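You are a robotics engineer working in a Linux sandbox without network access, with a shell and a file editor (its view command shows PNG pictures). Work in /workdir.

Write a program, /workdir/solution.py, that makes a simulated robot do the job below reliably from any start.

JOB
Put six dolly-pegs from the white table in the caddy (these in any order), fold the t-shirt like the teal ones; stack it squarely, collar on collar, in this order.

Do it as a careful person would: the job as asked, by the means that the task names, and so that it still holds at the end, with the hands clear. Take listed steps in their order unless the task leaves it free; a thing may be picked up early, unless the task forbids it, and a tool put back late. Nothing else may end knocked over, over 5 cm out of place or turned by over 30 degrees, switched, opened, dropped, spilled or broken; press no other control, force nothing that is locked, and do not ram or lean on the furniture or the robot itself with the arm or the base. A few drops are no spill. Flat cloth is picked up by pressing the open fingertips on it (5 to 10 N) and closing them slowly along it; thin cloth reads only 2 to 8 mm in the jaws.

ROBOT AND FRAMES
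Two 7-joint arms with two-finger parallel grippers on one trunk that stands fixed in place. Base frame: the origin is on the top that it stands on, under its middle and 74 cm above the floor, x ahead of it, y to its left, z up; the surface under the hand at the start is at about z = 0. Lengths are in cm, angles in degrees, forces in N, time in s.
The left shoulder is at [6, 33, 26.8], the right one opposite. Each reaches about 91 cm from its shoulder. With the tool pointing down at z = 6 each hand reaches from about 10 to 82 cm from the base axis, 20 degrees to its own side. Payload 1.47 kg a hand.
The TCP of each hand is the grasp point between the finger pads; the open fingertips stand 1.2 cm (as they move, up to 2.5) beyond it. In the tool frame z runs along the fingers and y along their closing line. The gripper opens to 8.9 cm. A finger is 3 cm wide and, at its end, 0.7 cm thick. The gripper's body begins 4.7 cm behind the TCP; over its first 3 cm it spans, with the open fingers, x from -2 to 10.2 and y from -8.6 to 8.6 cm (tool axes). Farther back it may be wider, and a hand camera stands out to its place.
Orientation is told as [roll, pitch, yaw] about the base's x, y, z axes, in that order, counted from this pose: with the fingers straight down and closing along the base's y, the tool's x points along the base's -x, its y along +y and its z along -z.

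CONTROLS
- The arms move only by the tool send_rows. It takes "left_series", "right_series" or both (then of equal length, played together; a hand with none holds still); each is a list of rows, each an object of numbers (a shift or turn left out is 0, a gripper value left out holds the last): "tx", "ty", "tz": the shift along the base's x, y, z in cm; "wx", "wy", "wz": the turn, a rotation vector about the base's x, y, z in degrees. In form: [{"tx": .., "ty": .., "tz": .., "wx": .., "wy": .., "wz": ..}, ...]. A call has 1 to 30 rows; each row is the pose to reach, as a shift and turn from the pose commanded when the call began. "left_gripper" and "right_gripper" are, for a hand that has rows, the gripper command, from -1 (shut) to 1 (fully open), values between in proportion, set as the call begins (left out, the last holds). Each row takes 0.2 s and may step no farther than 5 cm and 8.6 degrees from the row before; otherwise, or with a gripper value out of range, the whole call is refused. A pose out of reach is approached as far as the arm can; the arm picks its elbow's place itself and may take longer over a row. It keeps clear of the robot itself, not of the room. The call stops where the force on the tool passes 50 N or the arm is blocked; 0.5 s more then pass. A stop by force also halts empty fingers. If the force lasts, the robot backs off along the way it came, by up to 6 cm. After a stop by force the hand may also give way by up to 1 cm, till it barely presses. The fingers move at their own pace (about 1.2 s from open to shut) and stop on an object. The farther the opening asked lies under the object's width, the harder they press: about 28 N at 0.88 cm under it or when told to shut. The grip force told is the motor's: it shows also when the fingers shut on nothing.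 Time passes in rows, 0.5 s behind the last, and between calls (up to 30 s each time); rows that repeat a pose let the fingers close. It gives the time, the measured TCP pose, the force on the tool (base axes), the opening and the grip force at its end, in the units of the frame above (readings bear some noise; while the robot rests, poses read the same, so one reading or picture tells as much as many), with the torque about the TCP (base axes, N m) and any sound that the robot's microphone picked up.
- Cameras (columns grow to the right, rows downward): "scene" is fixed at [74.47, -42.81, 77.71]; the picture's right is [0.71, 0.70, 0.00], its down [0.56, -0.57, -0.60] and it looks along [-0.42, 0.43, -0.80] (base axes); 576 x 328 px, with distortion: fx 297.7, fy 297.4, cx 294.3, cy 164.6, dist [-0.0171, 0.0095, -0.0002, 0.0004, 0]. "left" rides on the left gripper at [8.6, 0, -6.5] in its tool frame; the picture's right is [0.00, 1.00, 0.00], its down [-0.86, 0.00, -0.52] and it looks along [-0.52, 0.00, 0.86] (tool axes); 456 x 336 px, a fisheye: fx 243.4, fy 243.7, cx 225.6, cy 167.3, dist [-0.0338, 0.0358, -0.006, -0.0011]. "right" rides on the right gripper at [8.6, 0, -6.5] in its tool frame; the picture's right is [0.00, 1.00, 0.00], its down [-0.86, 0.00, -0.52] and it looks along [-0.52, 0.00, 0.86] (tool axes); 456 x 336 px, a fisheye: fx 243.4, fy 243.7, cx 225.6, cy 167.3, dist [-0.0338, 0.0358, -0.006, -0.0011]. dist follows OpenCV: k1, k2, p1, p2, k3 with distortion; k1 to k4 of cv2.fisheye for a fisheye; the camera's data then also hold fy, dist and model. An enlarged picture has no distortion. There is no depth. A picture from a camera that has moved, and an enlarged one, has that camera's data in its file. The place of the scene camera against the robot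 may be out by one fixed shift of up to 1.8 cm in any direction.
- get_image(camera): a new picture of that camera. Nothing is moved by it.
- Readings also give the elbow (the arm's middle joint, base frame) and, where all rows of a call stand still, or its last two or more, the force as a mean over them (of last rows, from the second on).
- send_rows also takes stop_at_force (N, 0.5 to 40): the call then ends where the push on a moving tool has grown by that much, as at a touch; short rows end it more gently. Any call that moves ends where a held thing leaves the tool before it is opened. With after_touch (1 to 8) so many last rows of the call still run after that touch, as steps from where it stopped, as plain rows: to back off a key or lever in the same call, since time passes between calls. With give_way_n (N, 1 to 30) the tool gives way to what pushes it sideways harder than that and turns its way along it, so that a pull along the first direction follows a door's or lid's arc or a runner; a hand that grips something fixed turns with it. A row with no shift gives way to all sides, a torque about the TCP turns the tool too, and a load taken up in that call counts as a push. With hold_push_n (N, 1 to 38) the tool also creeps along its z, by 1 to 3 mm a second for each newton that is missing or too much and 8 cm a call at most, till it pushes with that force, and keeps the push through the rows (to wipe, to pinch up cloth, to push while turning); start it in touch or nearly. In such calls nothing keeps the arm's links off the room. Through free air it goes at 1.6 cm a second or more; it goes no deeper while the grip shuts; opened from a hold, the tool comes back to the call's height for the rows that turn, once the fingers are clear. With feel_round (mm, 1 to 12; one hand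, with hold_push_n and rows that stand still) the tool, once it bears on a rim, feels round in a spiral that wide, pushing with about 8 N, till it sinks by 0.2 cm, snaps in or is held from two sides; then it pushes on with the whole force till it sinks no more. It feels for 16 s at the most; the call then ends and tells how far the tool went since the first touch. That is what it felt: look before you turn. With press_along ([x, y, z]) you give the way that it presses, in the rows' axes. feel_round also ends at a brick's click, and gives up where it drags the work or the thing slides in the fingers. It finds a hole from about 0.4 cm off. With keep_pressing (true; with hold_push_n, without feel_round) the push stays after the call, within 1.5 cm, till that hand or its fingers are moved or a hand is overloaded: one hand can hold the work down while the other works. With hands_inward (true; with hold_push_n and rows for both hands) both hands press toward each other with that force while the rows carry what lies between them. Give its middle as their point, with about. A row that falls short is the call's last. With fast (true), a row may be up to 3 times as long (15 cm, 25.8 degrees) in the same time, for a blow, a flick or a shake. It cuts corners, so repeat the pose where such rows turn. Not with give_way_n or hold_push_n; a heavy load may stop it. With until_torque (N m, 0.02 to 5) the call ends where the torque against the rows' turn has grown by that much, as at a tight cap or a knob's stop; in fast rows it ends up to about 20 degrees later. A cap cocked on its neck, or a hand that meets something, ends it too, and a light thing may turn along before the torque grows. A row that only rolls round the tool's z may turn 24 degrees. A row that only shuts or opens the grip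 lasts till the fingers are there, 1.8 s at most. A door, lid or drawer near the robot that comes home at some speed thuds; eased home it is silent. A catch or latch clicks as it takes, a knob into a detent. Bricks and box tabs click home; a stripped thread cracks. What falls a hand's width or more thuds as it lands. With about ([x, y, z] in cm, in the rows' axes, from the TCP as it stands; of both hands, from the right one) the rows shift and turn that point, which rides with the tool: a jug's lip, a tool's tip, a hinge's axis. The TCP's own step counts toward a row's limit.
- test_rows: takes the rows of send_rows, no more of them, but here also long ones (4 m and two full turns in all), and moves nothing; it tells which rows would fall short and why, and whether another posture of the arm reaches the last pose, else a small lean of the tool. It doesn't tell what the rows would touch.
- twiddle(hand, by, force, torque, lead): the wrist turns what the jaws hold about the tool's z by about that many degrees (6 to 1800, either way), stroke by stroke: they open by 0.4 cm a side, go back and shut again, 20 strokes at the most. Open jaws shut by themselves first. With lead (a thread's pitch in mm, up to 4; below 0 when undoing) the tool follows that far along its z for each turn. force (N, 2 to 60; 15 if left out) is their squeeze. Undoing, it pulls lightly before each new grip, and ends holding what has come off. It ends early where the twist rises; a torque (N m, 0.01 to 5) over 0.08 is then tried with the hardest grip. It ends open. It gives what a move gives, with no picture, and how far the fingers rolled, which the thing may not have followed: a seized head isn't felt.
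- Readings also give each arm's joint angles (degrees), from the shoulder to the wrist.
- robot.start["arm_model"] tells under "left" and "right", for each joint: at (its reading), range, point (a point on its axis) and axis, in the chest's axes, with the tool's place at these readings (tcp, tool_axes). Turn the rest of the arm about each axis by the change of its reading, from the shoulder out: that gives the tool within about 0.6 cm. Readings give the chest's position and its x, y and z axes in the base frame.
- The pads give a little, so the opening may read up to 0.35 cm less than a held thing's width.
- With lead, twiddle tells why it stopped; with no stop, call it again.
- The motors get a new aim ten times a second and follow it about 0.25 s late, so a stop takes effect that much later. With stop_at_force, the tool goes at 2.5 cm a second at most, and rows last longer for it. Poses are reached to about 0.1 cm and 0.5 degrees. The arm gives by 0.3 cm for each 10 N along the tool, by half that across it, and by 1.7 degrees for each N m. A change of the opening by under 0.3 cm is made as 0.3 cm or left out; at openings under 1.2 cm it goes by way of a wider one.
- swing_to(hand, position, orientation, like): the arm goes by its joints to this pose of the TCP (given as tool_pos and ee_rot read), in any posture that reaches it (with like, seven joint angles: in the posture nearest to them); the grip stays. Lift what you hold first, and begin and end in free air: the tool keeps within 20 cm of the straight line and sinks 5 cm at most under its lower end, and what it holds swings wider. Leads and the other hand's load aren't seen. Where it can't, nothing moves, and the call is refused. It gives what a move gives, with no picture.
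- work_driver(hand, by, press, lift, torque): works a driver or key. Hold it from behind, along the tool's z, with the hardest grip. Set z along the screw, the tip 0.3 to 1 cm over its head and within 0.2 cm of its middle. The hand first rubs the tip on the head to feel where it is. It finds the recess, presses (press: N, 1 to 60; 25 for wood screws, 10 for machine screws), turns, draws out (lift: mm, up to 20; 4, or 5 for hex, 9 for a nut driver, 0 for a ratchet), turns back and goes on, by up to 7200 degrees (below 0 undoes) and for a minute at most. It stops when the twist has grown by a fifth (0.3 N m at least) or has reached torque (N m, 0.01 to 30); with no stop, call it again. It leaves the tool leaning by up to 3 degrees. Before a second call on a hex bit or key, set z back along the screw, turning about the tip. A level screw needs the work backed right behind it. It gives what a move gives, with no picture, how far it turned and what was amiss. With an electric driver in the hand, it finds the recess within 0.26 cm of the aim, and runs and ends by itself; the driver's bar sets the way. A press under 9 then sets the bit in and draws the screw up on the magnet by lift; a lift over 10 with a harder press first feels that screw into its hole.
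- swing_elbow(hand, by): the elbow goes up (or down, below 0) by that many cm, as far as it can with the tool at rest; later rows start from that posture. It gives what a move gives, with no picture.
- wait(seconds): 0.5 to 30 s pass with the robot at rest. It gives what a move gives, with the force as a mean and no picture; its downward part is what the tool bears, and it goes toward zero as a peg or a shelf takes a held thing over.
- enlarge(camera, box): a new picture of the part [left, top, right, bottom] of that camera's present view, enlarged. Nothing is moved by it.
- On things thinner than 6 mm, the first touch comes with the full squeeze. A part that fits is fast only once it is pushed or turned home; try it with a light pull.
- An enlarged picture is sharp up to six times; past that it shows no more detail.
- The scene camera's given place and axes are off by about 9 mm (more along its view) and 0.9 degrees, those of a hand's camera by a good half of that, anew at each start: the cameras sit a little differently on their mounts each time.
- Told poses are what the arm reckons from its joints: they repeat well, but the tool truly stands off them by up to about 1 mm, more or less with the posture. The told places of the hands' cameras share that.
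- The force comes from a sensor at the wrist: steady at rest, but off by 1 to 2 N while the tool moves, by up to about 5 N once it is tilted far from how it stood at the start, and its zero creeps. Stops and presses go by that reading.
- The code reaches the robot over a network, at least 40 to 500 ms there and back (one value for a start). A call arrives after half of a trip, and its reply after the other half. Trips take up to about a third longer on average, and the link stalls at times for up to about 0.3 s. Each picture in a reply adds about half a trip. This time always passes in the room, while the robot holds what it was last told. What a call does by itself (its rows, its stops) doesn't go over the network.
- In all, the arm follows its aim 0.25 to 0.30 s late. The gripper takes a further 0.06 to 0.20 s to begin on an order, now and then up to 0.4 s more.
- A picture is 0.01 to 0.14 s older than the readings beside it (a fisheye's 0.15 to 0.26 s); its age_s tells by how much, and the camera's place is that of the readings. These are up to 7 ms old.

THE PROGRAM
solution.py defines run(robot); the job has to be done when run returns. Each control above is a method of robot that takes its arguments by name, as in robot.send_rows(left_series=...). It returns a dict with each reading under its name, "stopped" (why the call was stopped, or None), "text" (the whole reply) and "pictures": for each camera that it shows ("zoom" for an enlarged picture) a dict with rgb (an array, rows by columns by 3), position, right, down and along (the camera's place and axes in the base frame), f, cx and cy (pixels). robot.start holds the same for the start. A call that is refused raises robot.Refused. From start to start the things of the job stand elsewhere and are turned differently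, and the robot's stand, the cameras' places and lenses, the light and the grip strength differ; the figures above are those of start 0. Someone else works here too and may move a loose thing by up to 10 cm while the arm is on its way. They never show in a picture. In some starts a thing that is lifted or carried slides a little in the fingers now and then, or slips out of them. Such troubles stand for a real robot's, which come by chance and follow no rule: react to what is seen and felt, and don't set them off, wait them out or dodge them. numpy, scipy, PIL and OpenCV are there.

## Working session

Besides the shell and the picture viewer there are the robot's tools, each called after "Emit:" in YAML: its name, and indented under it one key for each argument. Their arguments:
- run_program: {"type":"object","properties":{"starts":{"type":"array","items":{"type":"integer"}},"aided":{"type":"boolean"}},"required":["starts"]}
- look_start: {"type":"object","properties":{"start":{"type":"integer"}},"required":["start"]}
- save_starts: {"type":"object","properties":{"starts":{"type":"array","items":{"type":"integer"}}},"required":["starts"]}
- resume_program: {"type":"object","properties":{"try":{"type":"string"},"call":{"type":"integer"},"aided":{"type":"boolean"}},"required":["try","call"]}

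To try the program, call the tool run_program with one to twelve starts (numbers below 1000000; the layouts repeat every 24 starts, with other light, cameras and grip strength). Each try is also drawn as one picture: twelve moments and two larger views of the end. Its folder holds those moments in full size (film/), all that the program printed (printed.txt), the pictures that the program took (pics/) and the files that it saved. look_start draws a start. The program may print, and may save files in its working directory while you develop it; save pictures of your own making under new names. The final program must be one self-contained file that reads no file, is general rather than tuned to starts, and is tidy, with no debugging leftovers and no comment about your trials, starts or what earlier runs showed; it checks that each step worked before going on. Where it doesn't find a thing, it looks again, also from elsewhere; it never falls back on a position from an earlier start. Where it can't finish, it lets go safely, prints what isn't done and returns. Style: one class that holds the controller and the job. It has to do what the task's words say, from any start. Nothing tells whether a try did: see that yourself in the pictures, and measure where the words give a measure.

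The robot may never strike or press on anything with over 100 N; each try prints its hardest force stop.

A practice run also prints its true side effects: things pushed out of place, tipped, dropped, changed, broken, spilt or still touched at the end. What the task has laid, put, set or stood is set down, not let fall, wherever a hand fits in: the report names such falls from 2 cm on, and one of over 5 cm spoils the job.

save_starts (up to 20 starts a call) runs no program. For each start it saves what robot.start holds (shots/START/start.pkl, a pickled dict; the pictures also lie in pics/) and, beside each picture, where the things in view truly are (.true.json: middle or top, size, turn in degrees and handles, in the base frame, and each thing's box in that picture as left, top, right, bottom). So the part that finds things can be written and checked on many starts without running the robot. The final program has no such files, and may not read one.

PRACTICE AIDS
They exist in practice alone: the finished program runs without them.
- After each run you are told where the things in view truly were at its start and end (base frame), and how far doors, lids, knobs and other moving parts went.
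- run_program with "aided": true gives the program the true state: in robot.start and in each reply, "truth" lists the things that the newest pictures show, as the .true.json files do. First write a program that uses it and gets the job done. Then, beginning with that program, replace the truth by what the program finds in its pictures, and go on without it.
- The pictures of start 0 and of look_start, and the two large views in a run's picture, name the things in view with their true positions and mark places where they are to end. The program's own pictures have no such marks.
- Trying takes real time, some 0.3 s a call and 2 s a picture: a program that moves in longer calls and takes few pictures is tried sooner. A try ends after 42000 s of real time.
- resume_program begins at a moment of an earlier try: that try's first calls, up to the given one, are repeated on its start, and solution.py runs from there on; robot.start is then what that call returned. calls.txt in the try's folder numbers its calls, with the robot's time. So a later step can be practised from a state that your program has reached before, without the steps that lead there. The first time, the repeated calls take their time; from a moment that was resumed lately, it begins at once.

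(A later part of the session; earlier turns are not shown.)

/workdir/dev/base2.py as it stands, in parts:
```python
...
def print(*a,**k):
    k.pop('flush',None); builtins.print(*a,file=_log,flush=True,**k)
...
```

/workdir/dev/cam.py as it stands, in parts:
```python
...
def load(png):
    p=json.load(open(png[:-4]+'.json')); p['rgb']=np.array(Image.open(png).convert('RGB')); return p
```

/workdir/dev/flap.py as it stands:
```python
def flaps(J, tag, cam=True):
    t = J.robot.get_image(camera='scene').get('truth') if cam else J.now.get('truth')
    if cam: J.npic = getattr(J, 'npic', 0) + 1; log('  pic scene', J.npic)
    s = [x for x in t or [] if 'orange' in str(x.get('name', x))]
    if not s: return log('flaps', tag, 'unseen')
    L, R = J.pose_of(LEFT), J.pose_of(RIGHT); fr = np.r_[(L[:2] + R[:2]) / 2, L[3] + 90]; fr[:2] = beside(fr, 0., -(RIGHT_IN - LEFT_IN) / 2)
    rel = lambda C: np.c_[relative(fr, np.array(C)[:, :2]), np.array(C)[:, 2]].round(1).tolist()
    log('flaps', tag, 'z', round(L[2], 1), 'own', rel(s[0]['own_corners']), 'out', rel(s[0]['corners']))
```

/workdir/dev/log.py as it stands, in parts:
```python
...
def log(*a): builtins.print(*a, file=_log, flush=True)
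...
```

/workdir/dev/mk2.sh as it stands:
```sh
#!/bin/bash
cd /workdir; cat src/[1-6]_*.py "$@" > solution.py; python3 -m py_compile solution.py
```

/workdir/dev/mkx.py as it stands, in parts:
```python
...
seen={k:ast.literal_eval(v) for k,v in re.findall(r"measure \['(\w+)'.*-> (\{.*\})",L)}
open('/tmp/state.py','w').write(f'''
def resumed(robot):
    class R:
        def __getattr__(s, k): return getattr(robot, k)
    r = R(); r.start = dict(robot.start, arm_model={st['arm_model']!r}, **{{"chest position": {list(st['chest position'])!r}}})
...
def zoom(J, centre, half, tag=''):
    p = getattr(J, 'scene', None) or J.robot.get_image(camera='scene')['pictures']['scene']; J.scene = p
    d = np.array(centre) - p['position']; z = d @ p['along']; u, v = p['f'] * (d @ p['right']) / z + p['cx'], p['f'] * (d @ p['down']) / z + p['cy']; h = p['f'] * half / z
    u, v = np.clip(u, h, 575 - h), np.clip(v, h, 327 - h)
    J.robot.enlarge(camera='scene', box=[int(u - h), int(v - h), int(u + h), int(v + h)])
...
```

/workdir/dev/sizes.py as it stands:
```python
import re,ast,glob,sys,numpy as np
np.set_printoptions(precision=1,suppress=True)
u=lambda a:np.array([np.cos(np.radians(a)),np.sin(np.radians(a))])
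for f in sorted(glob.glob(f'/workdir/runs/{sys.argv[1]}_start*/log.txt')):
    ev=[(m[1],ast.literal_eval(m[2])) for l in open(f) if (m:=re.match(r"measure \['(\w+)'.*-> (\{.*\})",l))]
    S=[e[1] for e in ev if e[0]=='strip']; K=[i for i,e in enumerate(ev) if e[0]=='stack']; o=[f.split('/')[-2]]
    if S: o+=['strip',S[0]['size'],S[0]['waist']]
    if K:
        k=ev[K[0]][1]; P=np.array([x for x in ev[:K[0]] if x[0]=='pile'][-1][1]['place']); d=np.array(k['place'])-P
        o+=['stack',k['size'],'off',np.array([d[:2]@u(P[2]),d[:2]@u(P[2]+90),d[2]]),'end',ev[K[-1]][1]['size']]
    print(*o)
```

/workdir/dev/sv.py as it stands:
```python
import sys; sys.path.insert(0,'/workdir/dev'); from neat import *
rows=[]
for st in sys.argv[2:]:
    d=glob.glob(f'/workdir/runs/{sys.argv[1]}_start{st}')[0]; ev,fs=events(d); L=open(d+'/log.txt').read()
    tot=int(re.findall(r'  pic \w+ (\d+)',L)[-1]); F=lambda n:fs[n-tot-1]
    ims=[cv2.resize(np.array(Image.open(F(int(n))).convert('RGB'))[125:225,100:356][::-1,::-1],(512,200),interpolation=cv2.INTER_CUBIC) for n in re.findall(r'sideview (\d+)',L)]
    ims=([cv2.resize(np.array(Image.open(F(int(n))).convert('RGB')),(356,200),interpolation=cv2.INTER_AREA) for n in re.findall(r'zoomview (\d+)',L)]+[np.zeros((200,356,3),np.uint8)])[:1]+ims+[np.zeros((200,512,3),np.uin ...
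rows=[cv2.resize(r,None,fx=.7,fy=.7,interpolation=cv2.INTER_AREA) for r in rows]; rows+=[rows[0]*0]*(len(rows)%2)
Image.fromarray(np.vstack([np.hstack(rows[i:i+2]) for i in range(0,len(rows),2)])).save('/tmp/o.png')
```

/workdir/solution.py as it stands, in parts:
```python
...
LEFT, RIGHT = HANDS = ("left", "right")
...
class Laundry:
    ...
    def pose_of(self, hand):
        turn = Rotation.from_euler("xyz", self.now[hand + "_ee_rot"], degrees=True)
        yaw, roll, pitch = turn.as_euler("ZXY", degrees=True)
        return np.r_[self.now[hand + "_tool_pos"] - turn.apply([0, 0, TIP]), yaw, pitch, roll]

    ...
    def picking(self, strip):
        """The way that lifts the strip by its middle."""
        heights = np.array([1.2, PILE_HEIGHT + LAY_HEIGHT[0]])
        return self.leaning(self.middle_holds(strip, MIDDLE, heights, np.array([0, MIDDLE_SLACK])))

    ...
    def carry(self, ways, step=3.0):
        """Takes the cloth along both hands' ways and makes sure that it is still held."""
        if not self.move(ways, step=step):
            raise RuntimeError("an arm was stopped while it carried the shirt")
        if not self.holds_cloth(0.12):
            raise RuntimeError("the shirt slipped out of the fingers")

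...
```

Emit:
run_program:
  starts: [64,54,48,62,69,65,51,49,56,58,52,71]
  aided: true

```text
start 64: the program ran to its end; ended at 203 s after 114 calls; force stops 0; side effects: tee pile was pushed out of place; picture: runs/028_start64/film.png
truly, at the start (base frame, cm): dolly-peg middle [56.9, -24.2, 0.8], turned 98.0 degrees; caddy top [23.0, -33.0, 0.4], turned 109.0 degrees; dolly-peg middle [20.4, -16.8, 0.8], turned -105.0 degrees; dolly-peg middle [53.0, -35.4, 0.8], turned -29.0 degrees; dolly-peg middle [41.6, -23.9, 0.8], turned -161.0 degrees; dolly-peg middle [68.4, -10.6, 0.8], turned -127.0 degrees; dolly-peg middle [68.7, -27.3, 0.8], turned 36.0 degrees; small orange t-shirt middle [39.7, 18.6, 0.2], its own corners (two of the hem, then the upper outer ends) [[63.2, 2.5, 0.2], [62.5, 35.7, 0.2], [27.7, 43.5, 0.3], [28.8, -6.9, 0.3]], the middle of its top edge [19.4, 18.1, 0.2], 100% lying open; caddy middle [23.0, -33.0, 2.5], turned 109.0 degrees
truly, at the end (base frame, cm): dolly-peg middle [56.9, -24.2, 0.8], turned 98.0 degrees; caddy top [23.0, -33.0, 0.4], turned 109.0 degrees; dolly-peg middle [20.4, -16.8, 0.8], turned -105.0 degrees; dolly-peg middle [53.0, -35.4, 0.8], turned -29.0 degrees; dolly-peg middle [41.6, -23.9, 0.8], turned -161.0 degrees; dolly-peg middle [68.4, -10.6, 0.8], turned -127.0 degrees; dolly-peg middle [68.7, -27.3, 0.8], turned 36.0 degrees; small orange t-shirt middle [47.5, 38.2, 5.4], its own corners (two of the hem, then the upper outer ends) [[38.9, 33.2, 5.2], [38.7, 39.7, 5.7], [42.8, 35.3, 4.9], [42.3, 43.8, 5.7]], the middle of its top edge [36.2, 37.9, 4.3], 28% lying open; folded teal t-shirt middle [46.1, 38.1, 3.1], turned 91.0 degrees; folded teal t-shirt middle [45.2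, 38.3, 1.0], turned 90.0 degrees; caddy middle [23.0, -33.0, 2.5], turned 109.0 degrees

start 54: the program ran to its end; ended at 208 s after 109 calls; force stops 0; side effects: tee pile was pushed out of place; picture: runs/028_start54/film.png
truly, at the start (base frame, cm): dolly-peg middle [46.3, -32.3, 0.8], turned -93.0 degrees; caddy top [25.1, -29.2, 0.4], turned 94.0 degrees; dolly-peg middle [54.6, -13.1, 0.8], turned -83.0 degrees; dolly-peg middle [22.9, -14.5, 0.8], turned -42.0 degrees; dolly-peg middle [48.3, -23.2, 0.8], turned -134.0 degrees; dolly-peg middle [16.6, -6.0, 0.8], turned 41.0 degrees; dolly-peg middle [10.1, -18.5, 0.8], turned -45.0 degrees; small orange t-shirt middle [38.4, 24.0, 0.2], its own corners (two of the hem, then the upper outer ends) [[61.1, 6.8, 0.2], [62.0, 40.0, 0.2], [27.6, 49.5, 0.3], [26.3, -0.9, 0.3]], the middle of its top edge [18.1, 24.5, 0.2], 100% lying open; caddy middle [25.1, -29.2, 2.5], turned 94.0 degrees
truly, at the end (base frame, cm): dolly-peg middle [46.3, -32.3, 0.8], turned -93.0 degrees; caddy top [25.1, -29.2, 0.4], turned 94.0 degrees; dolly-peg middle [54.6, -13.1, 0.8], turned -83.0 degrees; dolly-peg middle [22.9, -14.5, 0.8], turned -42.0 degrees; dolly-peg middle [48.3, -23.2, 0.8], turned -134.0 degrees; dolly-peg middle [16.6, -6.0, 0.8], turned 41.0 degrees; dolly-peg middle [10.1, -18.5, 0.8], turned -45.0 degrees; small orange t-shirt middle [36.6, 47.3, 5.4], its own corners (two of the hem, then the upper outer ends) [[25.8, 42.4, 4.3], [28.5, 52.5, 5.2], [31.8, 48.4, 4.6], [32.5, 53.7, 6.5]], the middle of its top edge [24.8, 47.7, 4.3], 29% lying open; folded teal t-shirt middle [35.5, 47.9, 3.1], turned 82.0 degrees; folded teal t-shirt middle [34.7, 49.0, 1.0], turned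 80.0 degrees; caddy middle [25.1, -29.2, 2.5], turned 94.0 degrees

start 48: the program ran to its end; ended at 206 s after 110 calls; force stops 0; side effects: tee pile was pushed out of place; picture: runs/028_start48/film.png
truly, at the start (base frame, cm): dolly-peg middle [61.3, -26.0, 0.8], turned -85.0 degrees; caddy top [47.9, -12.6, 0.4], turned -35.0 degrees; dolly-peg middle [26.6, -22.9, 0.8], turned -155.0 degrees; dolly-peg middle [18.4, -21.4, 0.8], turned 49.0 degrees; dolly-peg middle [44.2, -29.1, 0.8], turned -132.0 degrees; dolly-peg middle [61.1, -18.4, 0.8], turned -173.0 degrees; dolly-peg middle [8.2, 7.7, 0.8], turned 14.0 degrees; small orange t-shirt middle [40.4, 24.0, 0.2], its own corners (two of the hem, then the upper outer ends) [[63.5, 7.3, 0.2], [63.6, 40.6, 0.2], [28.9, 49.2, 0.3], [28.9, -1.2, 0.3]], the middle of its top edge [20.1, 24.0, 0.2], 100% lying open; caddy middle [47.9, -12.6, 2.5], turned -35.0 degrees
truly, at the end (base frame, cm): dolly-peg middle [61.3, -26.0, 0.8], turned -85.0 degrees; caddy top [47.9, -12.6, 0.4], turned -35.0 degrees; dolly-peg middle [26.6, -22.9, 0.8], turned -155.0 degrees; dolly-peg middle [18.4, -21.4, 0.8], turned 49.0 degrees; dolly-peg middle [44.2, -29.1, 0.8], turned -132.0 degrees; dolly-peg middle [61.1, -18.4, 0.8], turned -173.0 degrees; dolly-peg middle [8.2, 7.7, 0.8], turned 14.0 degrees; small orange t-shirt middle [41.5, 45.1, 5.4], its own corners (two of the hem, then the upper outer ends) [[31.7, 41.4, 5.0], [32.6, 49.7, 5.0], [36.4, 42.7, 4.7], [38.4, 52.7, 6.4]], the middle of its top edge [30.0, 47.1, 4.3], 29% lying open; folded teal t-shirt middle [39.9, 45.4, 3.1], turned 81.0 degrees; folded teal t-shirt middle [39.2, 46.5, 1.0], turned 80.0 degrees

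start 62: the program ran to its end; ended at 199 s after 110 calls; force stops 0; side effects: tee pile was pushed out of place; picture: runs/028_start62/film.png
truly, at the start (base frame, cm): dolly-peg middle [30.7, -17.8, 0.8], turned 121.0 degrees; caddy top [14.5, -15.3, 0.4], turned -172.0 degrees; dolly-peg middle [18.7, -29.9, 0.8], turned 99.0 degrees; dolly-peg middle [56.1, -34.5, 0.8], turned 176.0 degrees; dolly-peg middle [52.2, -20.4, 0.8], turned 152.0 degrees; dolly-peg middle [38.7, -37.1, 0.8], turned -164.0 degrees; dolly-peg middle [52.4, -37.4, 0.8], turned 4.0 degrees; small orange t-shirt middle [34.5, 16.0, 0.2], its own corners (two of the hem, then the upper outer ends) [[58.6, 0.7, 0.2], [56.6, 33.9, 0.2], [21.6, 40.5, 0.3], [24.5, -9.9, 0.3]], the middle of its top edge [14.2, 14.8, 0.2], 100% lying open
truly, at the end (base frame, cm): dolly-peg middle [30.7, -17.8, 0.8], turned 121.0 degrees; caddy top [14.5, -15.3, 0.4], turned -172.0 degrees; dolly-peg middle [18.7, -29.9, 0.8], turned 99.0 degrees; dolly-peg middle [56.1, -34.5, 0.8], turned 176.0 degrees; dolly-peg middle [52.2, -20.4, 0.8], turned 152.0 degrees; dolly-peg middle [38.7, -37.1, 0.8], turned -164.0 degrees; dolly-peg middle [52.4, -37.4, 0.8], turned 4.0 degrees; small orange t-shirt middle [34.9, 48.1, 5.4], its own corners (two of the hem, then the upper outer ends) [[26.1, 44.9, 5.3], [26.1, 51.8, 5.4], [29.2, 45.6, 4.7], [31.0, 54.6, 5.8]], the middle of its top edge [23.7, 49.9, 4.3], 28% lying open; folded teal t-shirt middle [33.6, 48.6, 3.1], turned 81.0 degrees; folded teal t-shirt middle [32.6, 49.7, 1.0], turned 80.0 degrees; yellow pumpkin middle [-13.0, 63.0, 7.9], turned -75.0 degrees; striped squash middle [-17.0, 43.0, 5.1], turned -35.0 degrees

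start 69: the program ran to its end; ended at 188 s after 101 calls; force stops 0; side effects: tee pile was pushed out of place; picture: runs/028_start69/film.png
truly, at the start (base frame, cm): dolly-peg middle [41.3, -52.0, 0.8], turned 40.0 degrees; caddy top [33.3, -38.5, 0.4], turned 101.0 degrees; dolly-peg middle [-0.1, -51.0, 0.8], turned -63.0 degrees; dolly-peg middle [19.8, -61.7, 0.8], turned 40.0 degrees; dolly-peg middle [5.4, -64.2, 0.8], turned -4.0 degrees; dolly-peg middle [50.3, -55.3, 0.8], turned -89.0 degrees; dolly-peg middle [22.6, -54.1, 0.8], turned -73.0 degrees; small orange t-shirt middle [30.4, -6.0, 0.2], its own corners (two of the hem, then the upper outer ends) [[53.5, -22.7, 0.2], [53.5, 10.6, 0.2], [18.9, 19.2, 0.3], [18.9, -31.2, 0.3]], the middle of its top edge [10.1, -6.0, 0.2], 100% lying open; caddy middle [33.3, -38.5, 2.5], turned 101.0 degrees
truly, at the end (base frame, cm): dolly-peg middle [41.3, -52.0, 0.8], turned 40.0 degrees; caddy top [33.3, -38.5, 0.4], turned 101.0 degrees; dolly-peg middle [-0.1, -51.0, 0.8], turned -63.0 degrees; dolly-peg middle [19.8, -61.7, 0.8], turned 40.0 degrees; dolly-peg middle [5.4, -64.2, 0.8], turned -4.0 degrees; dolly-peg middle [50.3, -55.3, 0.8], turned -89.0 degrees; dolly-peg middle [22.6, -54.1, 0.8], turned -73.0 degrees; small orange t-shirt middle [35.3, 22.9, 5.5], its own corners (two of the hem, then the upper outer ends) [[25.9, 19.8, 5.0], [27.6, 27.5, 5.3], [29.4, 18.3, 6.9], [30.6, 23.9, 4.8]], the middle of its top edge [24.5, 25.8, 4.3], 28% lying open; folded teal t-shirt middle [33.7, 23.3, 3.1], turned 79.0 degrees; folded teal t-shirt middle [32.5, 24.3, 1.0], turned 78.0 degrees; caddy middle [33.3, -38.5, 2.5], turned 101.0 degrees

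start 65: the program ran to its end; ended at 188 s after 103 calls; force stops 0; side effects: tee pile was pushed out of place; picture: runs/028_start65/film.png
truly, at the start (base frame, cm): dolly-peg middle [48.1, -42.3, 0.8], turned 134.0 degrees; caddy top [8.9, -57.4, 0.4], turned 55.0 degrees; dolly-peg middle [33.9, -60.4, 0.8], turned -143.0 degrees; dolly-peg middle [37.1, -48.6, 0.8], turned -134.0 degrees; dolly-peg middle [21.7, -58.9, 0.8], turned 180.0 degrees; dolly-peg middle [45.2, -60.6, 0.8], turned 41.0 degrees; dolly-peg middle [25.1, -46.5, 0.8], turned 157.0 degrees; small orange t-shirt middle [29.0, -6.2, 0.2], its own corners (two of the hem, then the upper outer ends) [[52.0, -23.1, 0.2], [52.3, 10.2, 0.2], [17.8, 19.2, 0.3], [17.2, -31.3, 0.3]], the middle of its top edge [8.7, -6.0, 0.2], 100% lying open; caddy middle [8.9, -57.4, 2.5], turned 55.0 degrees; folded teal t-shirt middle [37.9, 34.4, 3.1], turned 63.0 degrees; folded teal t-shirt middle [37.1, 34.0, 1.0], turned 60.0 degrees
truly, at the end (base frame, cm): dolly-peg middle [48.1, -42.3, 0.8], turned 134.0 degrees; caddy top [8.9, -57.4, 0.4], turned 55.0 degrees; dolly-peg middle [33.9, -60.4, 0.8], turned -143.0 degrees; dolly-peg middle [37.1, -48.6, 0.8], turned -134.0 degrees; dolly-peg middle [21.7, -58.9, 0.8], turned 180.0 degrees; dolly-peg middle [45.2, -60.6, 0.8], turned 41.0 degrees; dolly-peg middle [25.1, -46.5, 0.8], turned 157.0 degrees; small orange t-shirt middle [38.1, 25.5, 5.4], its own corners (two of the hem, then the upper outer ends) [[28.2, 22.2, 4.7], [30.3, 29.6, 5.7], [30.9, 23.7, 5.6], [32.9, 25.4, 5.3]], the middle of its top edge [27.4, 29.4, 4.3], 29% lying open; folded teal t-shirt middle [36.5, 25.5, 3.1], turned 77.0 degrees;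 folded teal t-shirt middle [35.6, 26.4, 1.0], turned 75.0 degrees; caddy middle [8.9, -57.4, 2.5], turned 55.0 degrees

start 51: the program ran to its end; ended at 175 s after 97 calls; force stops 0; side effects: tee pile was pushed out of place; picture: runs/028_start51/film.png
truly, at the start (base frame, cm): dolly-peg middle [8.3, -23.1, 0.8], turned -136.0 degrees; caddy top [24.9, -8.3, 0.4], turned 170.0 degrees; dolly-peg middle [53.5, -20.6, 0.8], turned -109.0 degrees; dolly-peg middle [45.9, -2.8, 0.8], turned 120.0 degrees; dolly-peg middle [43.3, -24.4, 0.8], turned -82.0 degrees; dolly-peg middle [33.2, -32.9, 0.8], turned 170.0 degrees; dolly-peg middle [55.8, -30.5, 0.8], turned -104.0 degrees; small orange t-shirt middle [45.4, 24.0, 0.2], its own corners (two of the hem, then the upper outer ends) [[68.5, 7.3, 0.2], [68.5, 40.6, 0.2], [33.9, 49.2, 0.3], [33.9, -1.2, 0.3]], the middle of its top edge [25.1, 24.0, 0.2], 100% lying open; caddy middle [24.9, -8.3, 2.5], turned 170.0 degrees
truly, at the end (base frame, cm): dolly-peg middle [8.3, -23.1, 0.8], turned -136.0 degrees; caddy top [24.9, -8.3, 0.4], turned 170.0 degrees; dolly-peg middle [53.5, -20.6, 0.8], turned -109.0 degrees; dolly-peg middle [45.9, -2.8, 0.8], turned 120.0 degrees; dolly-peg middle [43.3, -24.4, 0.8], turned -82.0 degrees; dolly-peg middle [33.2, -32.9, 0.8], turned 170.0 degrees; dolly-peg middle [55.8, -30.5, 0.8], turned -104.0 degrees; small orange t-shirt middle [50.8, 35.3, 5.4], its own corners (two of the hem, then the upper outer ends) [[41.4, 30.4, 5.2], [41.4, 39.0, 5.0], [46.3, 33.6, 4.6], [44.7, 40.7, 5.7]], the middle of its top edge [39.4, 35.7, 4.3], 28% lying open; folded teal t-shirt middle [49.6, 35.3, 3.1], turned 88.0 degrees; folded teal t-shirt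 middle [48.9, 35.7, 1.0], turned 88.0 degrees

start 49: the program ran to its end; ended at 194 s after 101 calls; force stops 0; side effects: tee pile was pushed out of place; picture: runs/028_start49/film.png
truly, at the start (base frame, cm): dolly-peg middle [24.4, -37.5, 0.8], turned 129.0 degrees; caddy top [29.8, -21.9, 0.4], turned -87.0 degrees; dolly-peg middle [48.0, -25.6, 0.8], turned -155.0 degrees; dolly-peg middle [67.2, -26.4, 0.8], turned 165.0 degrees; dolly-peg middle [56.4, -40.4, 0.8], turned 94.0 degrees; dolly-peg middle [53.3, -32.8, 0.8], turned -90.0 degrees; dolly-peg middle [63.0, -14.9, 0.8], turned -48.0 degrees; small orange t-shirt middle [46.5, 16.4, 0.2], its own corners (two of the hem, then the upper outer ends) [[68.8, -1.4, 0.2], [70.5, 31.9, 0.2], [36.3, 42.2, 0.3], [33.8, -8.2, 0.3]], the middle of its top edge [26.2, 17.5, 0.2], 100% lying open; caddy middle [29.8, -21.9, 2.5], turned -87.0 degrees
truly, at the end (base frame, cm): dolly-peg middle [24.4, -37.5, 0.8], turned 129.0 degrees; caddy top [29.8, -21.9, 0.4], turned -87.0 degrees; dolly-peg middle [48.0, -25.6, 0.8], turned -155.0 degrees; dolly-peg middle [67.2, -26.4, 0.8], turned 165.0 degrees; dolly-peg middle [56.4, -40.4, 0.8], turned 94.0 degrees; dolly-peg middle [53.3, -32.8, 0.8], turned -90.0 degrees; dolly-peg middle [63.0, -14.9, 0.8], turned -48.0 degrees; small orange t-shirt middle [40.3, 41.1, 5.5], its own corners (two of the hem, then the upper outer ends) [[32.0, 37.4, 5.4], [30.8, 44.3, 5.1], [35.0, 38.5, 5.0], [33.9, 45.5, 6.3]], the middle of its top edge [29.1, 40.0, 4.3], 27% lying open; folded teal t-shirt middle [38.8, 41.2, 3.1], turned 96.0 degrees; folded teal t-shirt middle [37.8, 41.0, 1.0], turned 95.0 degrees; yellow pumpkin middle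 [-3.0, 63.0, 7.9], turned -75.0 degrees

start 56: the program ran to its end; ended at 217 s after 114 calls; force stops 0; side effects: tee pile was pushed out of place; picture: runs/028_start56/film.png
truly, at the start (base frame, cm): dolly-peg middle [20.5, -27.6, 0.8], turned -44.0 degrees; caddy top [1.9, -16.1, 0.4], turned -110.0 degrees; dolly-peg middle [51.7, -4.3, 0.8], turned -145.0 degrees; dolly-peg middle [61.6, -24.9, 0.8], turned -94.0 degrees; dolly-peg middle [41.3, -19.5, 0.8], turned 151.0 degrees; dolly-peg middle [26.9, -19.2, 0.8], turned -93.0 degrees; dolly-peg middle [50.1, -31.5, 0.8], turned 56.0 degrees; small orange t-shirt middle [42.2, 23.9, 0.2], its own corners (two of the hem, then the upper outer ends) [[66.0, 8.2, 0.2], [64.6, 41.5, 0.2], [29.6, 48.6, 0.3], [31.8, -1.8, 0.3]], the middle of its top edge [21.9, 23.0, 0.2], 100% lying open
truly, at the end (base frame, cm): dolly-peg middle [20.5, -27.6, 0.8], turned -44.0 degrees; caddy top [1.9, -16.1, 0.4], turned -110.0 degrees; dolly-peg middle [51.7, -4.3, 0.8], turned -145.0 degrees; dolly-peg middle [61.6, -24.9, 0.8], turned -94.0 degrees; dolly-peg middle [41.3, -19.5, 0.8], turned 151.0 degrees; dolly-peg middle [26.9, -19.2, 0.8], turned -93.0 degrees; dolly-peg middle [50.1, -31.5, 0.8], turned 56.0 degrees; small orange t-shirt middle [41.2, 42.6, 5.4], its own corners (two of the hem, then the upper outer ends) [[31.3, 34.8, 4.2], [31.6, 47.1, 5.3], [37.5, 41.4, 4.7], [36.1, 48.9, 6.5]], the middle of its top edge [29.4, 43.6, 4.3], 29% lying open; folded teal t-shirt middle [39.6, 43.4, 3.1], turned 86.0 degrees; folded teal t-shirt middle [38.6, 44.0, 1.0], turned 85.0 degrees

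start 58: the program ran to its end; ended at 194 s after 106 calls; force stops 0; side effects: tee pile was pushed out of place; picture: runs/028_start58/film.png
truly, at the start (base frame, cm): dolly-peg middle [40.8, -10.0, 0.8], turned -34.0 degrees; caddy top [17.8, -8.4, 0.4], turned -75.0 degrees; dolly-peg middle [59.5, -23.7, 0.8], turned 148.0 degrees; dolly-peg middle [53.3, -4.9, 0.8], turned -108.0 degrees; dolly-peg middle [32.3, -21.9, 0.8], turned -50.0 degrees; dolly-peg middle [52.8, -14.9, 0.8], turned 158.0 degrees; dolly-peg middle [44.9, -26.9, 0.8], turned -92.0 degrees; small orange t-shirt middle [40.4, 25.0, 0.2], its own corners (two of the hem, then the upper outer ends) [[63.7, 8.6, 0.2], [63.3, 41.9, 0.2], [28.6, 50.1, 0.3], [29.3, -0.4, 0.3]], the middle of its top edge [20.1, 24.7, 0.2], 100% lying open; caddy middle [17.8, -8.4, 2.5], turned -75.0 degrees
truly, at the end (base frame, cm): dolly-peg middle [40.8, -10.0, 0.8], turned -34.0 degrees; dolly-peg middle [59.5, -23.7, 0.8], turned 148.0 degrees; dolly-peg middle [53.3, -4.9, 0.8], turned -108.0 degrees; dolly-peg middle [32.3, -21.9, 0.8], turned -50.0 degrees; dolly-peg middle [52.8, -14.9, 0.8], turned 158.0 degrees; dolly-peg middle [44.9, -26.9, 0.8], turned -92.0 degrees; small orange t-shirt middle [37.1, 47.1, 5.5], its own corners (two of the hem, then the upper outer ends) [[27.0, 43.7, 5.1], [29.1, 50.8, 6.0], [31.8, 46.8, 4.6], [33.5, 54.3, 6.7]], the middle of its top edge [26.1, 48.9, 4.3], 27% lying open; folded teal t-shirt middle [35.9, 47.2, 3.1], turned 81.0 degrees; folded teal t-shirt middle [35.0, 48.2, 1.0], turned 81.0 degrees

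start 52: the program ran to its end; ended at 193 s after 101 calls; force stops 0; side effects: tee pile was pushed out of place; picture: runs/028_start52/film.png
truly, at the start (base frame, cm): dolly-peg middle [52.6, -33.0, 0.8], turned 123.0 degrees; caddy top [12.6, -12.8, 0.4], turned 169.0 degrees; dolly-peg middle [38.9, -29.2, 0.8], turned -18.0 degrees; dolly-peg middle [25.6, -20.9, 0.8], turned -9.0 degrees; dolly-peg middle [61.1, -11.1, 0.8], turned 41.0 degrees; dolly-peg middle [61.6, -35.4, 0.8], turned 165.0 degrees; dolly-peg middle [68.7, -22.1, 0.8], turned 17.0 degrees; small orange t-shirt middle [47.2, 19.4, 0.2], its own corners (two of the hem, then the upper outer ends) [[70.6, 3.1, 0.2], [70.0, 36.4, 0.2], [35.3, 44.4, 0.3], [36.2, -6.0, 0.3]], the middle of its top edge [26.9, 19.0, 0.2], 100% lying open; caddy middle [12.6, -12.8, 2.5], turned 169.0 degrees
truly, at the end (base frame, cm): dolly-peg middle [52.6, -33.0, 0.8], turned 123.0 degrees; caddy top [12.6, -12.8, 0.4], turned 169.0 degrees; dolly-peg middle [38.9, -29.2, 0.8], turned -18.0 degrees; dolly-peg middle [25.6, -20.9, 0.8], turned -9.0 degrees; dolly-peg middle [61.1, -11.1, 0.8], turned 41.0 degrees; dolly-peg middle [61.6, -35.4, 0.8], turned 165.0 degrees; dolly-peg middle [68.7, -22.1, 0.8], turned 17.0 degrees; small orange t-shirt middle [48.9, 42.3, 5.4], its own corners (two of the hem, then the upper outer ends) [[38.8, 40.0, 5.4], [40.9, 48.2, 5.5], [44.5, 41.7, 4.6], [47.1, 50.0, 6.1]], the middle of its top edge [38.1, 46.4, 4.4], 28% lying open; folded teal t-shirt middle [47.6, 43.0, 3.1], turned 71.0 degrees; folded teal t-shirt middle [46.9, 43.5, 1.0], turned 70.0 degrees; yellow pumpkin middle [-3.0, 63.0, 7.9], turned -75.0 degrees; striped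 squash middle [-7.0, 43.0, 5.1], turned -35.0 degrees

start 71: the program ran to its end; ended at 188 s after 107 calls; force stops 0; side effects: tee pile was pushed out of place; picture: runs/028_start71/film.png
truly, at the start (base frame, cm): dolly-peg middle [49.5, -31.9, 0.8], turned 75.0 degrees; caddy top [8.6, -16.4, 0.4], turned -98.0 degrees; dolly-peg middle [30.9, -15.4, 0.8], turned 19.0 degrees; dolly-peg middle [26.3, -24.6, 0.8], turned -36.0 degrees; dolly-peg middle [34.7, -27.7, 0.8], turned 78.0 degrees; dolly-peg middle [54.0, -8.5, 0.8], turned 91.0 degrees; dolly-peg middle [45.2, -22.5, 0.8], turned -173.0 degrees; small orange t-shirt middle [35.0, 17.3, 0.2], its own corners (two of the hem, then the upper outer ends) [[59.2, 2.1, 0.2], [57.0, 35.4, 0.2], [21.9, 41.7, 0.3], [25.2, -8.7, 0.3]], the middle of its top edge [14.7, 16.0, 0.2], 100% lying open
truly, at the end (base frame, cm): dolly-peg middle [49.5, -31.9, 0.8], turned 75.0 degrees; caddy top [8.6, -16.4, 0.4], turned -98.0 degrees; dolly-peg middle [30.9, -15.4, 0.8], turned 19.0 degrees; dolly-peg middle [26.3, -24.6, 0.8], turned -36.0 degrees; dolly-peg middle [34.7, -27.7, 0.8], turned 78.0 degrees; dolly-peg middle [54.0, -8.5, 0.8], turned 91.0 degrees; dolly-peg middle [45.2, -22.5, 0.8], turned -173.0 degrees; small orange t-shirt middle [38.8, 47.8, 5.4], its own corners (two of the hem, then the upper outer ends) [[28.1, 43.7, 5.0], [30.3, 53.3, 4.7], [33.6, 47.9, 4.7], [35.3, 54.2, 6.0]], the middle of its top edge [27.7, 50.3, 4.3], 29% lying open; folded teal t-shirt middle [37.5, 47.9, 3.1], turned 77.0 degrees; folded teal t-shirt middle [36.7, 48.8, 1.0], turned 76.0 degrees; yellow pumpkin middle [-13.0, 63.0, 7.9], turned -75.0 degrees; striped squash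 middle [-17.0, 43.0, 5.1], turned -35.0 degrees
```

```bash
cd /workdir; cat > dev/fl.py <<'E'
import re,ast,glob,sys,numpy as np
for f in sorted(glob.glob(f'/workdir/runs/{sys.argv[1]}_start*/log.txt')):
    L=open(f).read(); o=[f.split('/')[-2][9:]]
    for m in re.finditer(r'flaps (\w+) (unseen|z (\S+) own (\[.*\]) out (\[.*\]))',L):
        if m[3] is None: o.append('-'); continue
        own=ast.literal_eval(m[4]); z=float(m[3])
        o.append(f"({own[0][1]},{own[1][1]})" if z<10 else f"[{own[0][0]},{own[0][1]};{own[1][0]},{own[1][1]}]")
    w=re.findall(r"send 3 None .*? w([\d.]+) .* w([\d.]+)",L)[1:]; c=re.findall(r"carry .* w \[(.*?)\] off",L)[2:]
    print(*o,'w',*['/'.join(x) for x in w],'>',c[-1:] , re.findall(r"'waist': ([\d.]+)",L)[:1])
E
python3 dev/fl.py 028; python3 dev/sizes.py 028;  python3 dev/sv.py 028 48 49 51 52 54 56 58 62 64 65 69 71
```

```text
48 (-2.7,2.5) [1.8,-5.6;0.7,2.5] [1.2,-5.5;-0.0,2.5] (-5.1,3.3) w 8.89/3.0 0.7/0.74 > ['0.66, 0.74'] ['17.08']
49 (-1.7,2.0) [2.2,-3.5;1.8,2.0] [2.1,-3.5;1.6,2.1] (-3.0,4.0) w 8.88/3.04 0.68/0.75 > ['0.68, 0.72'] ['17.4']
51 (-2.9,2.3) [1.8,-4.5;0.9,2.6] [1.7,-4.9;1.3,2.5] (-5.2,3.4) w 8.84/2.96 0.68/0.68 > ['0.68, 0.68'] ['17.3']
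52 (-2.7,1.6) [1.1,-5.2;0.3,2.8] [1.5,-5.6;1.0,2.8] (-5.6,2.8) w 8.88/2.95 0.69/0.71 > ['0.64, 0.71'] ['17.09']
54 (-2.5,2.2) [0.8,-6.8;1.4,2.4] [-0.1,-6.6;1.0,2.5] (-6.8,3.6) w 8.89/2.99 0.72/0.72 > ['0.72, 0.72'] ['17.63']
56 (-4.0,3.5) [1.5,-9.2;0.9,3.5] [0.4,-9.3;0.1,3.5] (-8.8,3.6) w 8.88/3.04 0.69/0.73 > ['0.69, 0.69'] ['16.77']
58 (-2.0,2.5) [1.4,-5.1;0.5,1.7] [0.8,-4.8;0.3,1.7] (-4.8,2.5) w 8.88/3.04 0.69/0.73 > ['0.69, 0.73'] ['16.55']
62 (-2.3,1.9) [1.3,-5.1;0.6,1.6] [1.8,-5.3;1.2,1.6] (-4.6,2.3) w 8.84/3.04 0.73/0.77 > ['0.68, 0.73'] ['17.07']
64 (-2.0,2.0) [2.1,-4.0;1.4,1.6] [2.1,-4.2;1.1,1.5] (-4.6,1.8) w 8.87/2.95 0.68/0.72 > ['0.68, 0.72'] ['16.78']
65 (-4.7,1.6) [1.2,-5.4;0.3,1.8] [1.9,-5.3;0.5,1.9] (-4.9,2.7) w 8.85/3.0 0.73/0.64 > ['0.73, 0.64'] ['18.42']
69 (-4.6,1.4) [1.1,-4.3;0.6,3.6] [1.3,-4.6;0.9,2.8] (-4.8,3.2) w 8.87/2.96 0.72/0.61 > ['0.67, 0.61'] ['18.45']
71 (-2.7,3.4) [1.2,-6.3;1.1,3.4] [1.1,-6.0;1.6,3.5] (-6.2,3.7) w 8.88/2.95 0.67/0.72 > ['0.67, 0.72'] ['16.9']
028_start48 strip [43.91, 17.53] 17.08 stack [22.82, 19.91] off [ 0.4 -0.1  0.9] end [22.82, 19.91]
028_start49 strip [43.7, 17.51] 17.4 stack [22.65, 19.68] off [ 0.3 -0.  -0.2] end [22.65, 19.68]
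028_start51 strip [44.09, 17.77] 17.3 stack [22.75, 20.18] off [ 0.3 -0.2 -0. ] end [22.75, 20.18]
028_start52 strip [44.14, 17.4] 17.09 stack [22.9, 19.26] off [ 0.2 -0.5  0.3] end [22.9, 19.26]
028_start54 strip [43.99, 17.78] 17.63 stack [23.48, 19.86] off [-0.3 -0.6  3.7] end [23.48, 19.86]
028_start56 strip [43.72, 17.42] 16.77 stack [22.71, 19.3] off [ 0.1 -1.  -0.6] end [22.71, 19.3]
028_start58 strip [43.92, 17.42] 16.55 stack [22.3, 19.01] off [ 0.2 -0.2  1.6] end [22.3, 19.01]
028_start62 strip [44.36, 17.36] 17.07 stack [22.65, 19.95] off [ 0.3 -0.4  0.1] end [22.65, 19.95]
028_start64 strip [44.1, 17.16] 16.78 stack [22.63, 19.45] off [0.3 0.  0.4] end [22.63, 19.45]
028_start65 strip [44.42, 18.5] 18.42 stack [22.64, 20.02] off [0.5 0.5 0.7] end [22.64, 20.02]
028_start69 strip [44.27, 18.48] 18.45 stack [22.31, 20.2] off [ 0.5 -0.2 -0.1] end [22.31, 20.2]
028_start71 strip [44.04, 17.61] 16.9 stack [22.57, 21.02] off [0.3 0.  0.3] end [22.57, 21.02]
```

View /tmp/o.png

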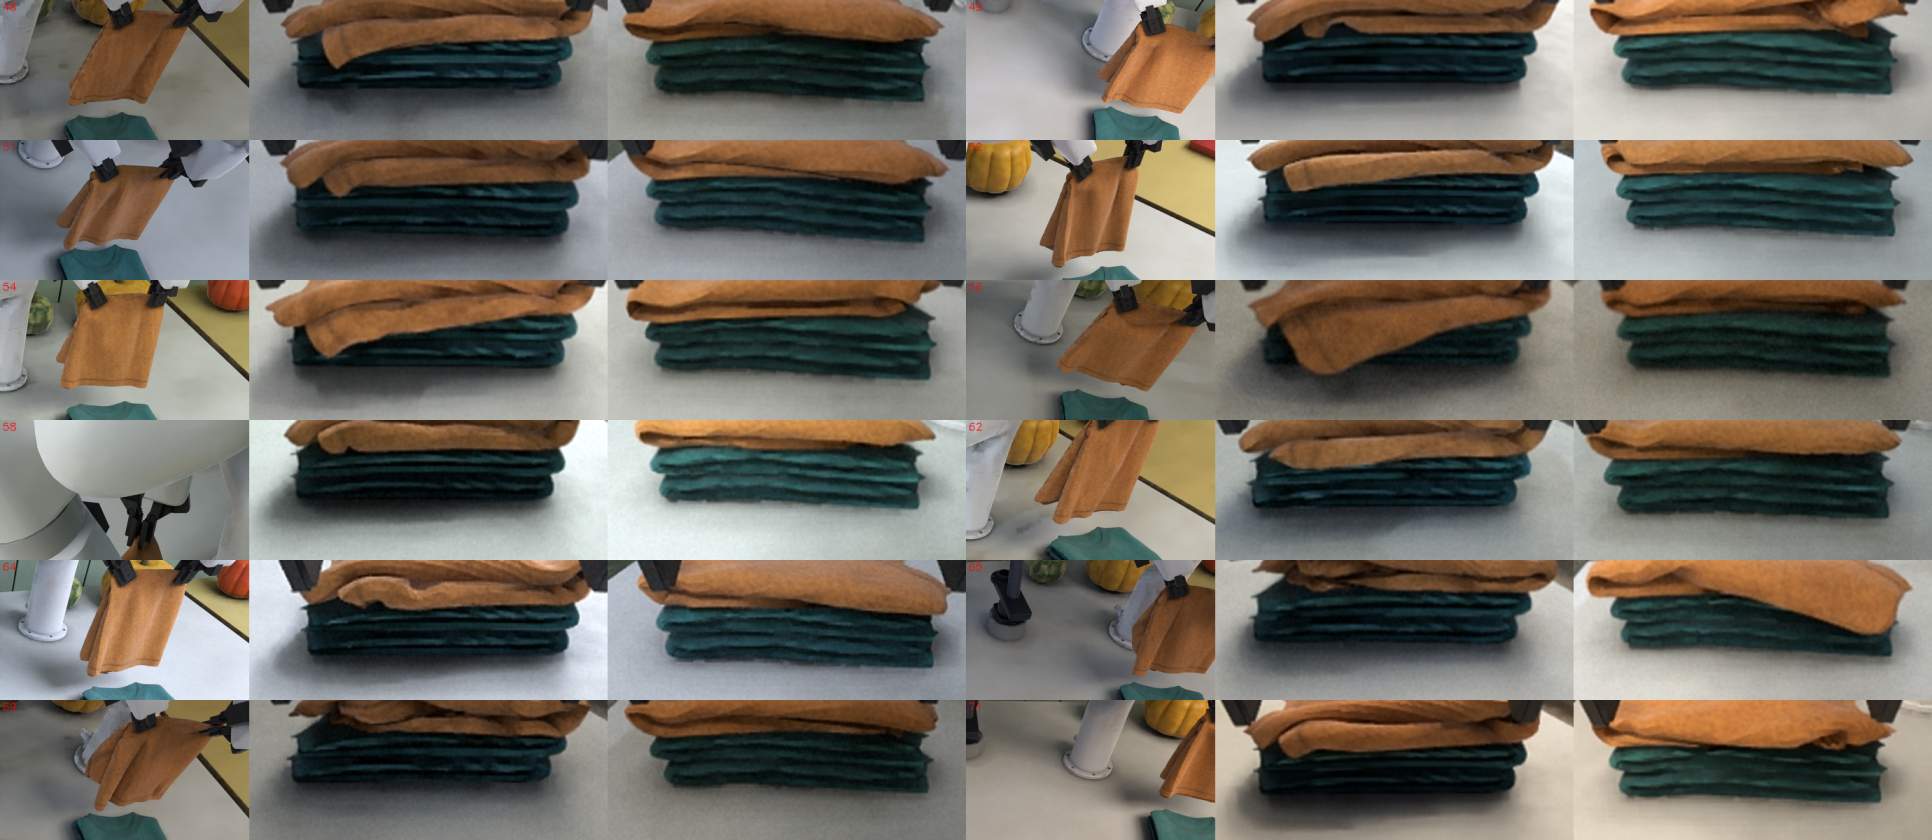

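```bash
cd /workdir && cat > dev/fl2.py <<'E'
import re,ast,glob,sys,numpy as np
for f in sorted(glob.glob(f'/workdir/runs/{sys.argv[1]}_start*/log.txt')):
    L=open(f).read(); o=[f.split('/')[-2][9:]]
    M=[(float(m[1]),np.array(ast.literal_eval(m[2])),np.array(ast.literal_eval(m[3]))) for m in re.finditer(r'flaps \w+ z (\S+) own (\[.*\]) out (\[.*\])',L)]
    def srt(C):
        C=C[np.argsort(-C[:,0])]; return [*sorted(C[:2,1].tolist()),*sorted(C[2:,1].tolist())]
    o+=['shift',(M[1][1][:2,1]-M[0][1][:2,1]).round(1).tolist(),'end',M[-1][1][:2,1].tolist(),'lying',srt(M[0][2]),'hang',srt(M[1][2]),'laid',srt(M[-1][2])]
    l=[x for x in L[:L.index('flaps before z %.1f'%M[1][0])].split('\n') if x.startswith('  send')][-1]
    o+=['roll',[float(x.split()[-1]) for x in re.findall(r'[lr] \[(.*?)\]',l)], re.findall(r'variant \d+ (.*)',L)[0]]
    print(*o)
E
python3 dev/fl2.py 028; python3 - <<'E'
import json,glob
for f in glob.glob('/workdir/shots/17/pics/*.true.json')[:3]:
    j=json.load(open(f))
    for t in (j if isinstance(j,list) else j.get('things',j)):
        if 'teal' in str(t): print(t)
E
```

```text
48 shift [-2.9, 0.0] end [-5.1, 3.3] lying [-9.1, 8.4, -8.0, 7.0] hang [-10.2, 6.3, -7.0, 8.4] laid [-8.0, 8.3, -8.6, 9.3] roll [-8.6, 11.8] {}
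49 shift [-1.8, 0.0] end [-3.0, 4.0] lying [-8.7, 8.7, -8.5, 5.3] hang [-8.6, 7.5, -9.7, 6.7] laid [-8.2, 8.5, -10.0, 7.8] roll [-2.6, 8.8] {}
51 shift [-1.6, 0.3] end [-5.2, 3.4] lying [-9.5, 8.3, -7.8, 8.1] hang [-8.8, 7.0, -8.5, 8.3] laid [-8.2, 8.5, -9.7, 8.2] roll [-5.8, 4.0] {}
52 shift [-2.5, 1.2] end [-5.6, 2.8] lying [-9.3, 8.4, -7.9, 7.7] hang [-9.3, 7.1, -8.1, 8.4] laid [-8.0, 8.2, -8.7, 8.1] roll [-2.7, 11.2] {}
54 shift [-4.3, 0.2] end [-6.8, 3.6] lying [-9.5, 8.1, -8.7, 4.7] hang [-10.9, 7.5, -9.5, 7.4] laid [-8.6, 8.9, -10.4, 6.9] roll [-11.2, 9.4] {}
56 shift [-5.2, 0.0] end [-8.8, 3.6] lying [-9.7, 9.4, -8.1, 6.9] hang [-11.9, 7.2, -9.1, 7.5] laid [-7.8, 8.4, -9.1, 7.9] roll [-4.7, 11.8] {}
58 shift [-3.1, -0.8] end [-4.8, 2.5] lying [-8.6, 8.7, -7.4, 7.4] hang [-9.1, 7.1, -8.2, 7.7] laid [-8.2, 8.3, -8.8, 8.2] roll [-9.1, 12.7] {}
62 shift [-2.8, -0.3] end [-4.6, 2.3] lying [-8.8, 7.6, -8.2, 8.7] hang [-9.7, 7.3, -9.3, 8.2] laid [-8.1, 8.4, -9.5, 9.1] roll [-15.7, 4.4] {}
64 shift [-2.0, -0.4] end [-4.6, 1.8] lying [-8.6, 9.1, -7.3, 9.1] hang [-8.2, 7.9, -7.6, 9.3] laid [-7.9, 8.6, -7.7, 10.1] roll [-5.6, 4.5] {}
65 shift [-0.7, 0.2] end [-4.9, 2.7] lying [-9.6, 8.6, -6.5, 8.9] hang [-8.8, 7.8, -8.7, 10.0] laid [-8.2, 9.1, -6.0, 10.4] roll [0.2, -10.1] {}
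69 shift [0.3, 2.2] end [-4.8, 3.2] lying [-9.4, 8.8, -4.7, 9.0] hang [-7.3, 8.0, -8.6, 8.8] laid [-8.8, 9.1, -7.9, 9.7] roll [0.3, -10.4] {}
71 shift [-3.6, 0.0] end [-6.2, 3.7] lying [-9.3, 9.4, -4.8, 8.6] hang [-9.2, 8.3, -7.0, 9.9] laid [-8.1, 8.5, -8.6, 9.2] roll [-15.6, 5.6] {}
```

```bash
cd /workdir && tail -34 runs/028_start56/calls.txt | tr '\n' ';'; awk '/fetch_pile/{f=1} f' runs/028_start56/log.txt | grep send | cut -c1-210 | head -9
cat > dev/x3.py <<'E'
def run(robot):
    J = resumed(robot); strip, pile = J.seen['strip'].place, J.seen['pile'].place; J.holding.update(HANDS)
    J.scene = SCENE
    flaps(J, 'pinched')
    def go(ways, step=3, pic=True):
        J.carry(ways, step); c = (J.pose_of(LEFT)[:3] + J.pose_of(RIGHT)[:3]) / 2
        flaps(J, 'x')
        if pic: zoom(J, [c[0], c[1], 15], 17)
    def var(ways, l=(0,)*6, r=(0,)*6): return {LEFT: ways[LEFT][-1:] + l, RIGHT: ways[RIGHT][-1:] + r}
    w = J.picking(strip)
    for h in HANDS: w[h][:, 5] = 0
    go(w)
    go(var(w, l=[0,0,0,0,0,10], r=[0,0,0,0,0,-10]))
    go(var(w, l=[0,0,0,0,0,-12], r=[0,0,0,0,0,12]))
    go(var(w, r=[0,0,0,0,8,0]))
    go(var(w, r=[0,0,1.5,0,0,0]))
    go(var(w, r=[0,0,-1.5,0,0,0]))
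    go(var(w, r=[0,0,0,15,0,0]))
    go(var(w, r=[0,0,0,-15,0,0]))
    go(var(w))
E
python3 dev/mkx.py 028_start56 dev/flap.py dev/x3.py && tail -3 solution.py
```

```text
72 153.2 s send_rows;73 157.6 s send_rows;74 159.0 s send_rows;75 162.7 s swing_to;76 163.1 s get_image;77 164.7 s swing_to;78 166.4 s send_rows;79 169.3 s swing_to;80 172.4 s swing_to;81 172.8 s get_image;82 175.8 s send_rows;83 177.3 s send_rows;84 178.8 s send_rows;85 182.6 s send_rows;86 184.0 s send_rows;87 184.3 s get_image;88 187.4 s send_rows;89 187.7 s get_image;90 191.3 s send_rows;91 192.3 s send_rows;92 192.6 s get_image;93 193.2 s enlarge;94 197.1 s send_rows;95 197.5 s get_image;96 199.3 s send_rows;97 201.9 s send_rows;98 203.8 s send_rows;99 207.8 s swing_to;100 210.1 s swing_to;101 210.4 s get_image;102 212.6 s swing_to;103 212.8 s get_image;104 216.5 s swing_to;105 216.8 s get_image;  send 1 6.3 {} [ 715 t=166] l [  35.1   57.4   28.  -140.    -0.1    0.2] F[0.0, -0.3, 0.2] w6.27 g0.1 | r [ 35.1 -57.4  28.  140.2   0.2   0. ] F[0.0, -0.1, 0.2] w6.34 g0.0
  send 10 None {} [ 728 t=176] l [ 43.9  23.8   1.2 -86.6   0.1  -0.2] F[0.2, -0.2, 0.0] w6.27 g0.1 | r [ 44.6  12.6   1.9 -86.5  33.1   0.3] F[-0.3, -0.3, 0.2] w6.34 g0.1
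  send 3 6.3 {'hold_push_n': 8, 'press_along': [0, 0, -1]} [ 750 t=177] l [ 43.9  23.7   0.2 -86.6   0.1  -0.1] F[-0.1, -0.4, 0.4] w6.27 g0.3 | r [ 44.7  12.6   0.9 -86.5  33.1   0.3] F[-0.5, -0.3, 1.0] w6.34 g
  send 3 6.3 {'hold_push_n': 8, 'press_along': [0, 0, -1]} [ 776 t=179] l [ 44.1  23.7  -0.1 -86.7  -0.1   0. ] F[-1.8, -0.3, 8.6] w6.4 g2.1 | r [ 44.7  12.6   0.7 -86.5  33.1   0.4] F[-1.9, -1.5, 6.5] w6.37 g1
  send 2 0 {'hold_push_n': 8, 'press_along': [0, 0, -1]} [ 898 t=183] l [ 44.2  23.7   0.5 -86.4   0.    0.1] F[-0.3, -0.5, 7.6] w0.69 g21.0 | r [ 44.9  12.7   1.1 -86.4  33.4   0.5] F[-0.8, -0.7, 7.7] w0.73 g2
  send 3 None {} [ 944 t=184] l [ 43.9  23.7   0.8 -86.4   0.    0. ] F[0.1, -0.5, 0.3] w0.69 g20.8 | r [ 44.7  12.6   1.4 -86.4  33.1   0.2] F[0.0, -0.4, 1.6] w0.73 g25.7
  send 10 None {} [1044 t=187] l [ 44.   23.6  26.4 -86.9  -0.2  -4.7] F[0.0, -0.2, -0.4] w0.69 g20.6 | r [ 44.6  12.8  27.  -86.8  33.   11.8] F[-0.3, -0.2, 0.5] w0.69 g25.1
  send 13 None {} [1140 t=191] l [ 27.9  50.   26.4 -93.6   0.2 -18.4] F[-0.4, -0.1, -0.4] w0.69 g20.4 | r [ 27.2  39.4  27.2 -93.8  33.2   8.3] F[-0.4, 0.0, 0.4] w0.69 g24.8
  send 1 0 {} [1163 t=192] l [ 27.9  50.   26.4 -93.6   0.3 -18.5] F[-0.2, -0.1, -0.3] w0.69 g20.5 | r [ 27.2  39.4  27.1 -93.8  33.2   8.3] F[-0.4, -0.1, 0.4] w0.69 g24.8
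    go(var(w))

SCENE = {'position': [91.35, 2.79, 78.44], 'along': [-0.6534, -0.1072, -0.7494], 'right': [-0.1619, 0.9868, 0.0], 'down': [0.7395, 0.1213, -0.6621], 'f': 353.4, 'cx': 294.3, 'cy': 164.6}
```

Emit:
resume_program:
  try: "028_start56"
  call: 86
  aided: true

```text
start 56: the program ran to its end; ended at 200 s after 28 calls; force stops 0; side effects: tee pile was pushed out of place; line tee is still touched; picture: runs/029_start56/film.png
truly, at the start (base frame, cm): dolly-peg middle [20.5, -27.6, 0.8], turned -44.0 degrees; caddy top [1.9, -16.1, 0.4], turned -110.0 degrees; dolly-peg middle [51.7, -4.3, 0.8], turned -145.0 degrees; dolly-peg middle [61.6, -24.9, 0.8], turned -94.0 degrees; dolly-peg middle [41.3, -19.5, 0.8], turned 151.0 degrees; dolly-peg middle [26.9, -19.2, 0.8], turned -93.0 degrees; dolly-peg middle [50.1, -31.5, 0.8], turned 56.0 degrees; small orange t-shirt middle [42.2, 23.9, 0.2], its own corners (two of the hem, then the upper outer ends) [[66.0, 8.2, 0.2], [64.6, 41.5, 0.2], [29.6, 48.6, 0.3], [31.8, -1.8, 0.3]], the middle of its top edge [21.9, 23.0, 0.2], 100% lying open
truly, at the end (base frame, cm): dolly-peg middle [20.5, -27.6, 0.8], turned -44.0 degrees; caddy top [1.9, -16.1, 0.4], turned -110.0 degrees; dolly-peg middle [51.7, -4.3, 0.8], turned -145.0 degrees; dolly-peg middle [61.6, -24.9, 0.8], turned -94.0 degrees; dolly-peg middle [41.3, -19.5, 0.8], turned 151.0 degrees; dolly-peg middle [26.9, -19.2, 0.8], turned -93.0 degrees; dolly-peg middle [50.1, -31.5, 0.8], turned 56.0 degrees; small orange t-shirt middle [44.3, 17.4, 18.3], its own corners (two of the hem, then the upper outer ends) [[46.1, 12.6, 8.3], [45.3, 21.6, 8.3], [45.0, 15.3, 12.6], [43.3, 21.8, 12.2]], the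 middle of its top edge [41.6, 17.7, 7.0], 10% lying open; folded teal t-shirt middle [39.6, 43.4, 3.1], turned 86.0 degrees; folded teal t-shirt middle [38.7, 44.0, 1.0], turned 85.0 degrees
```

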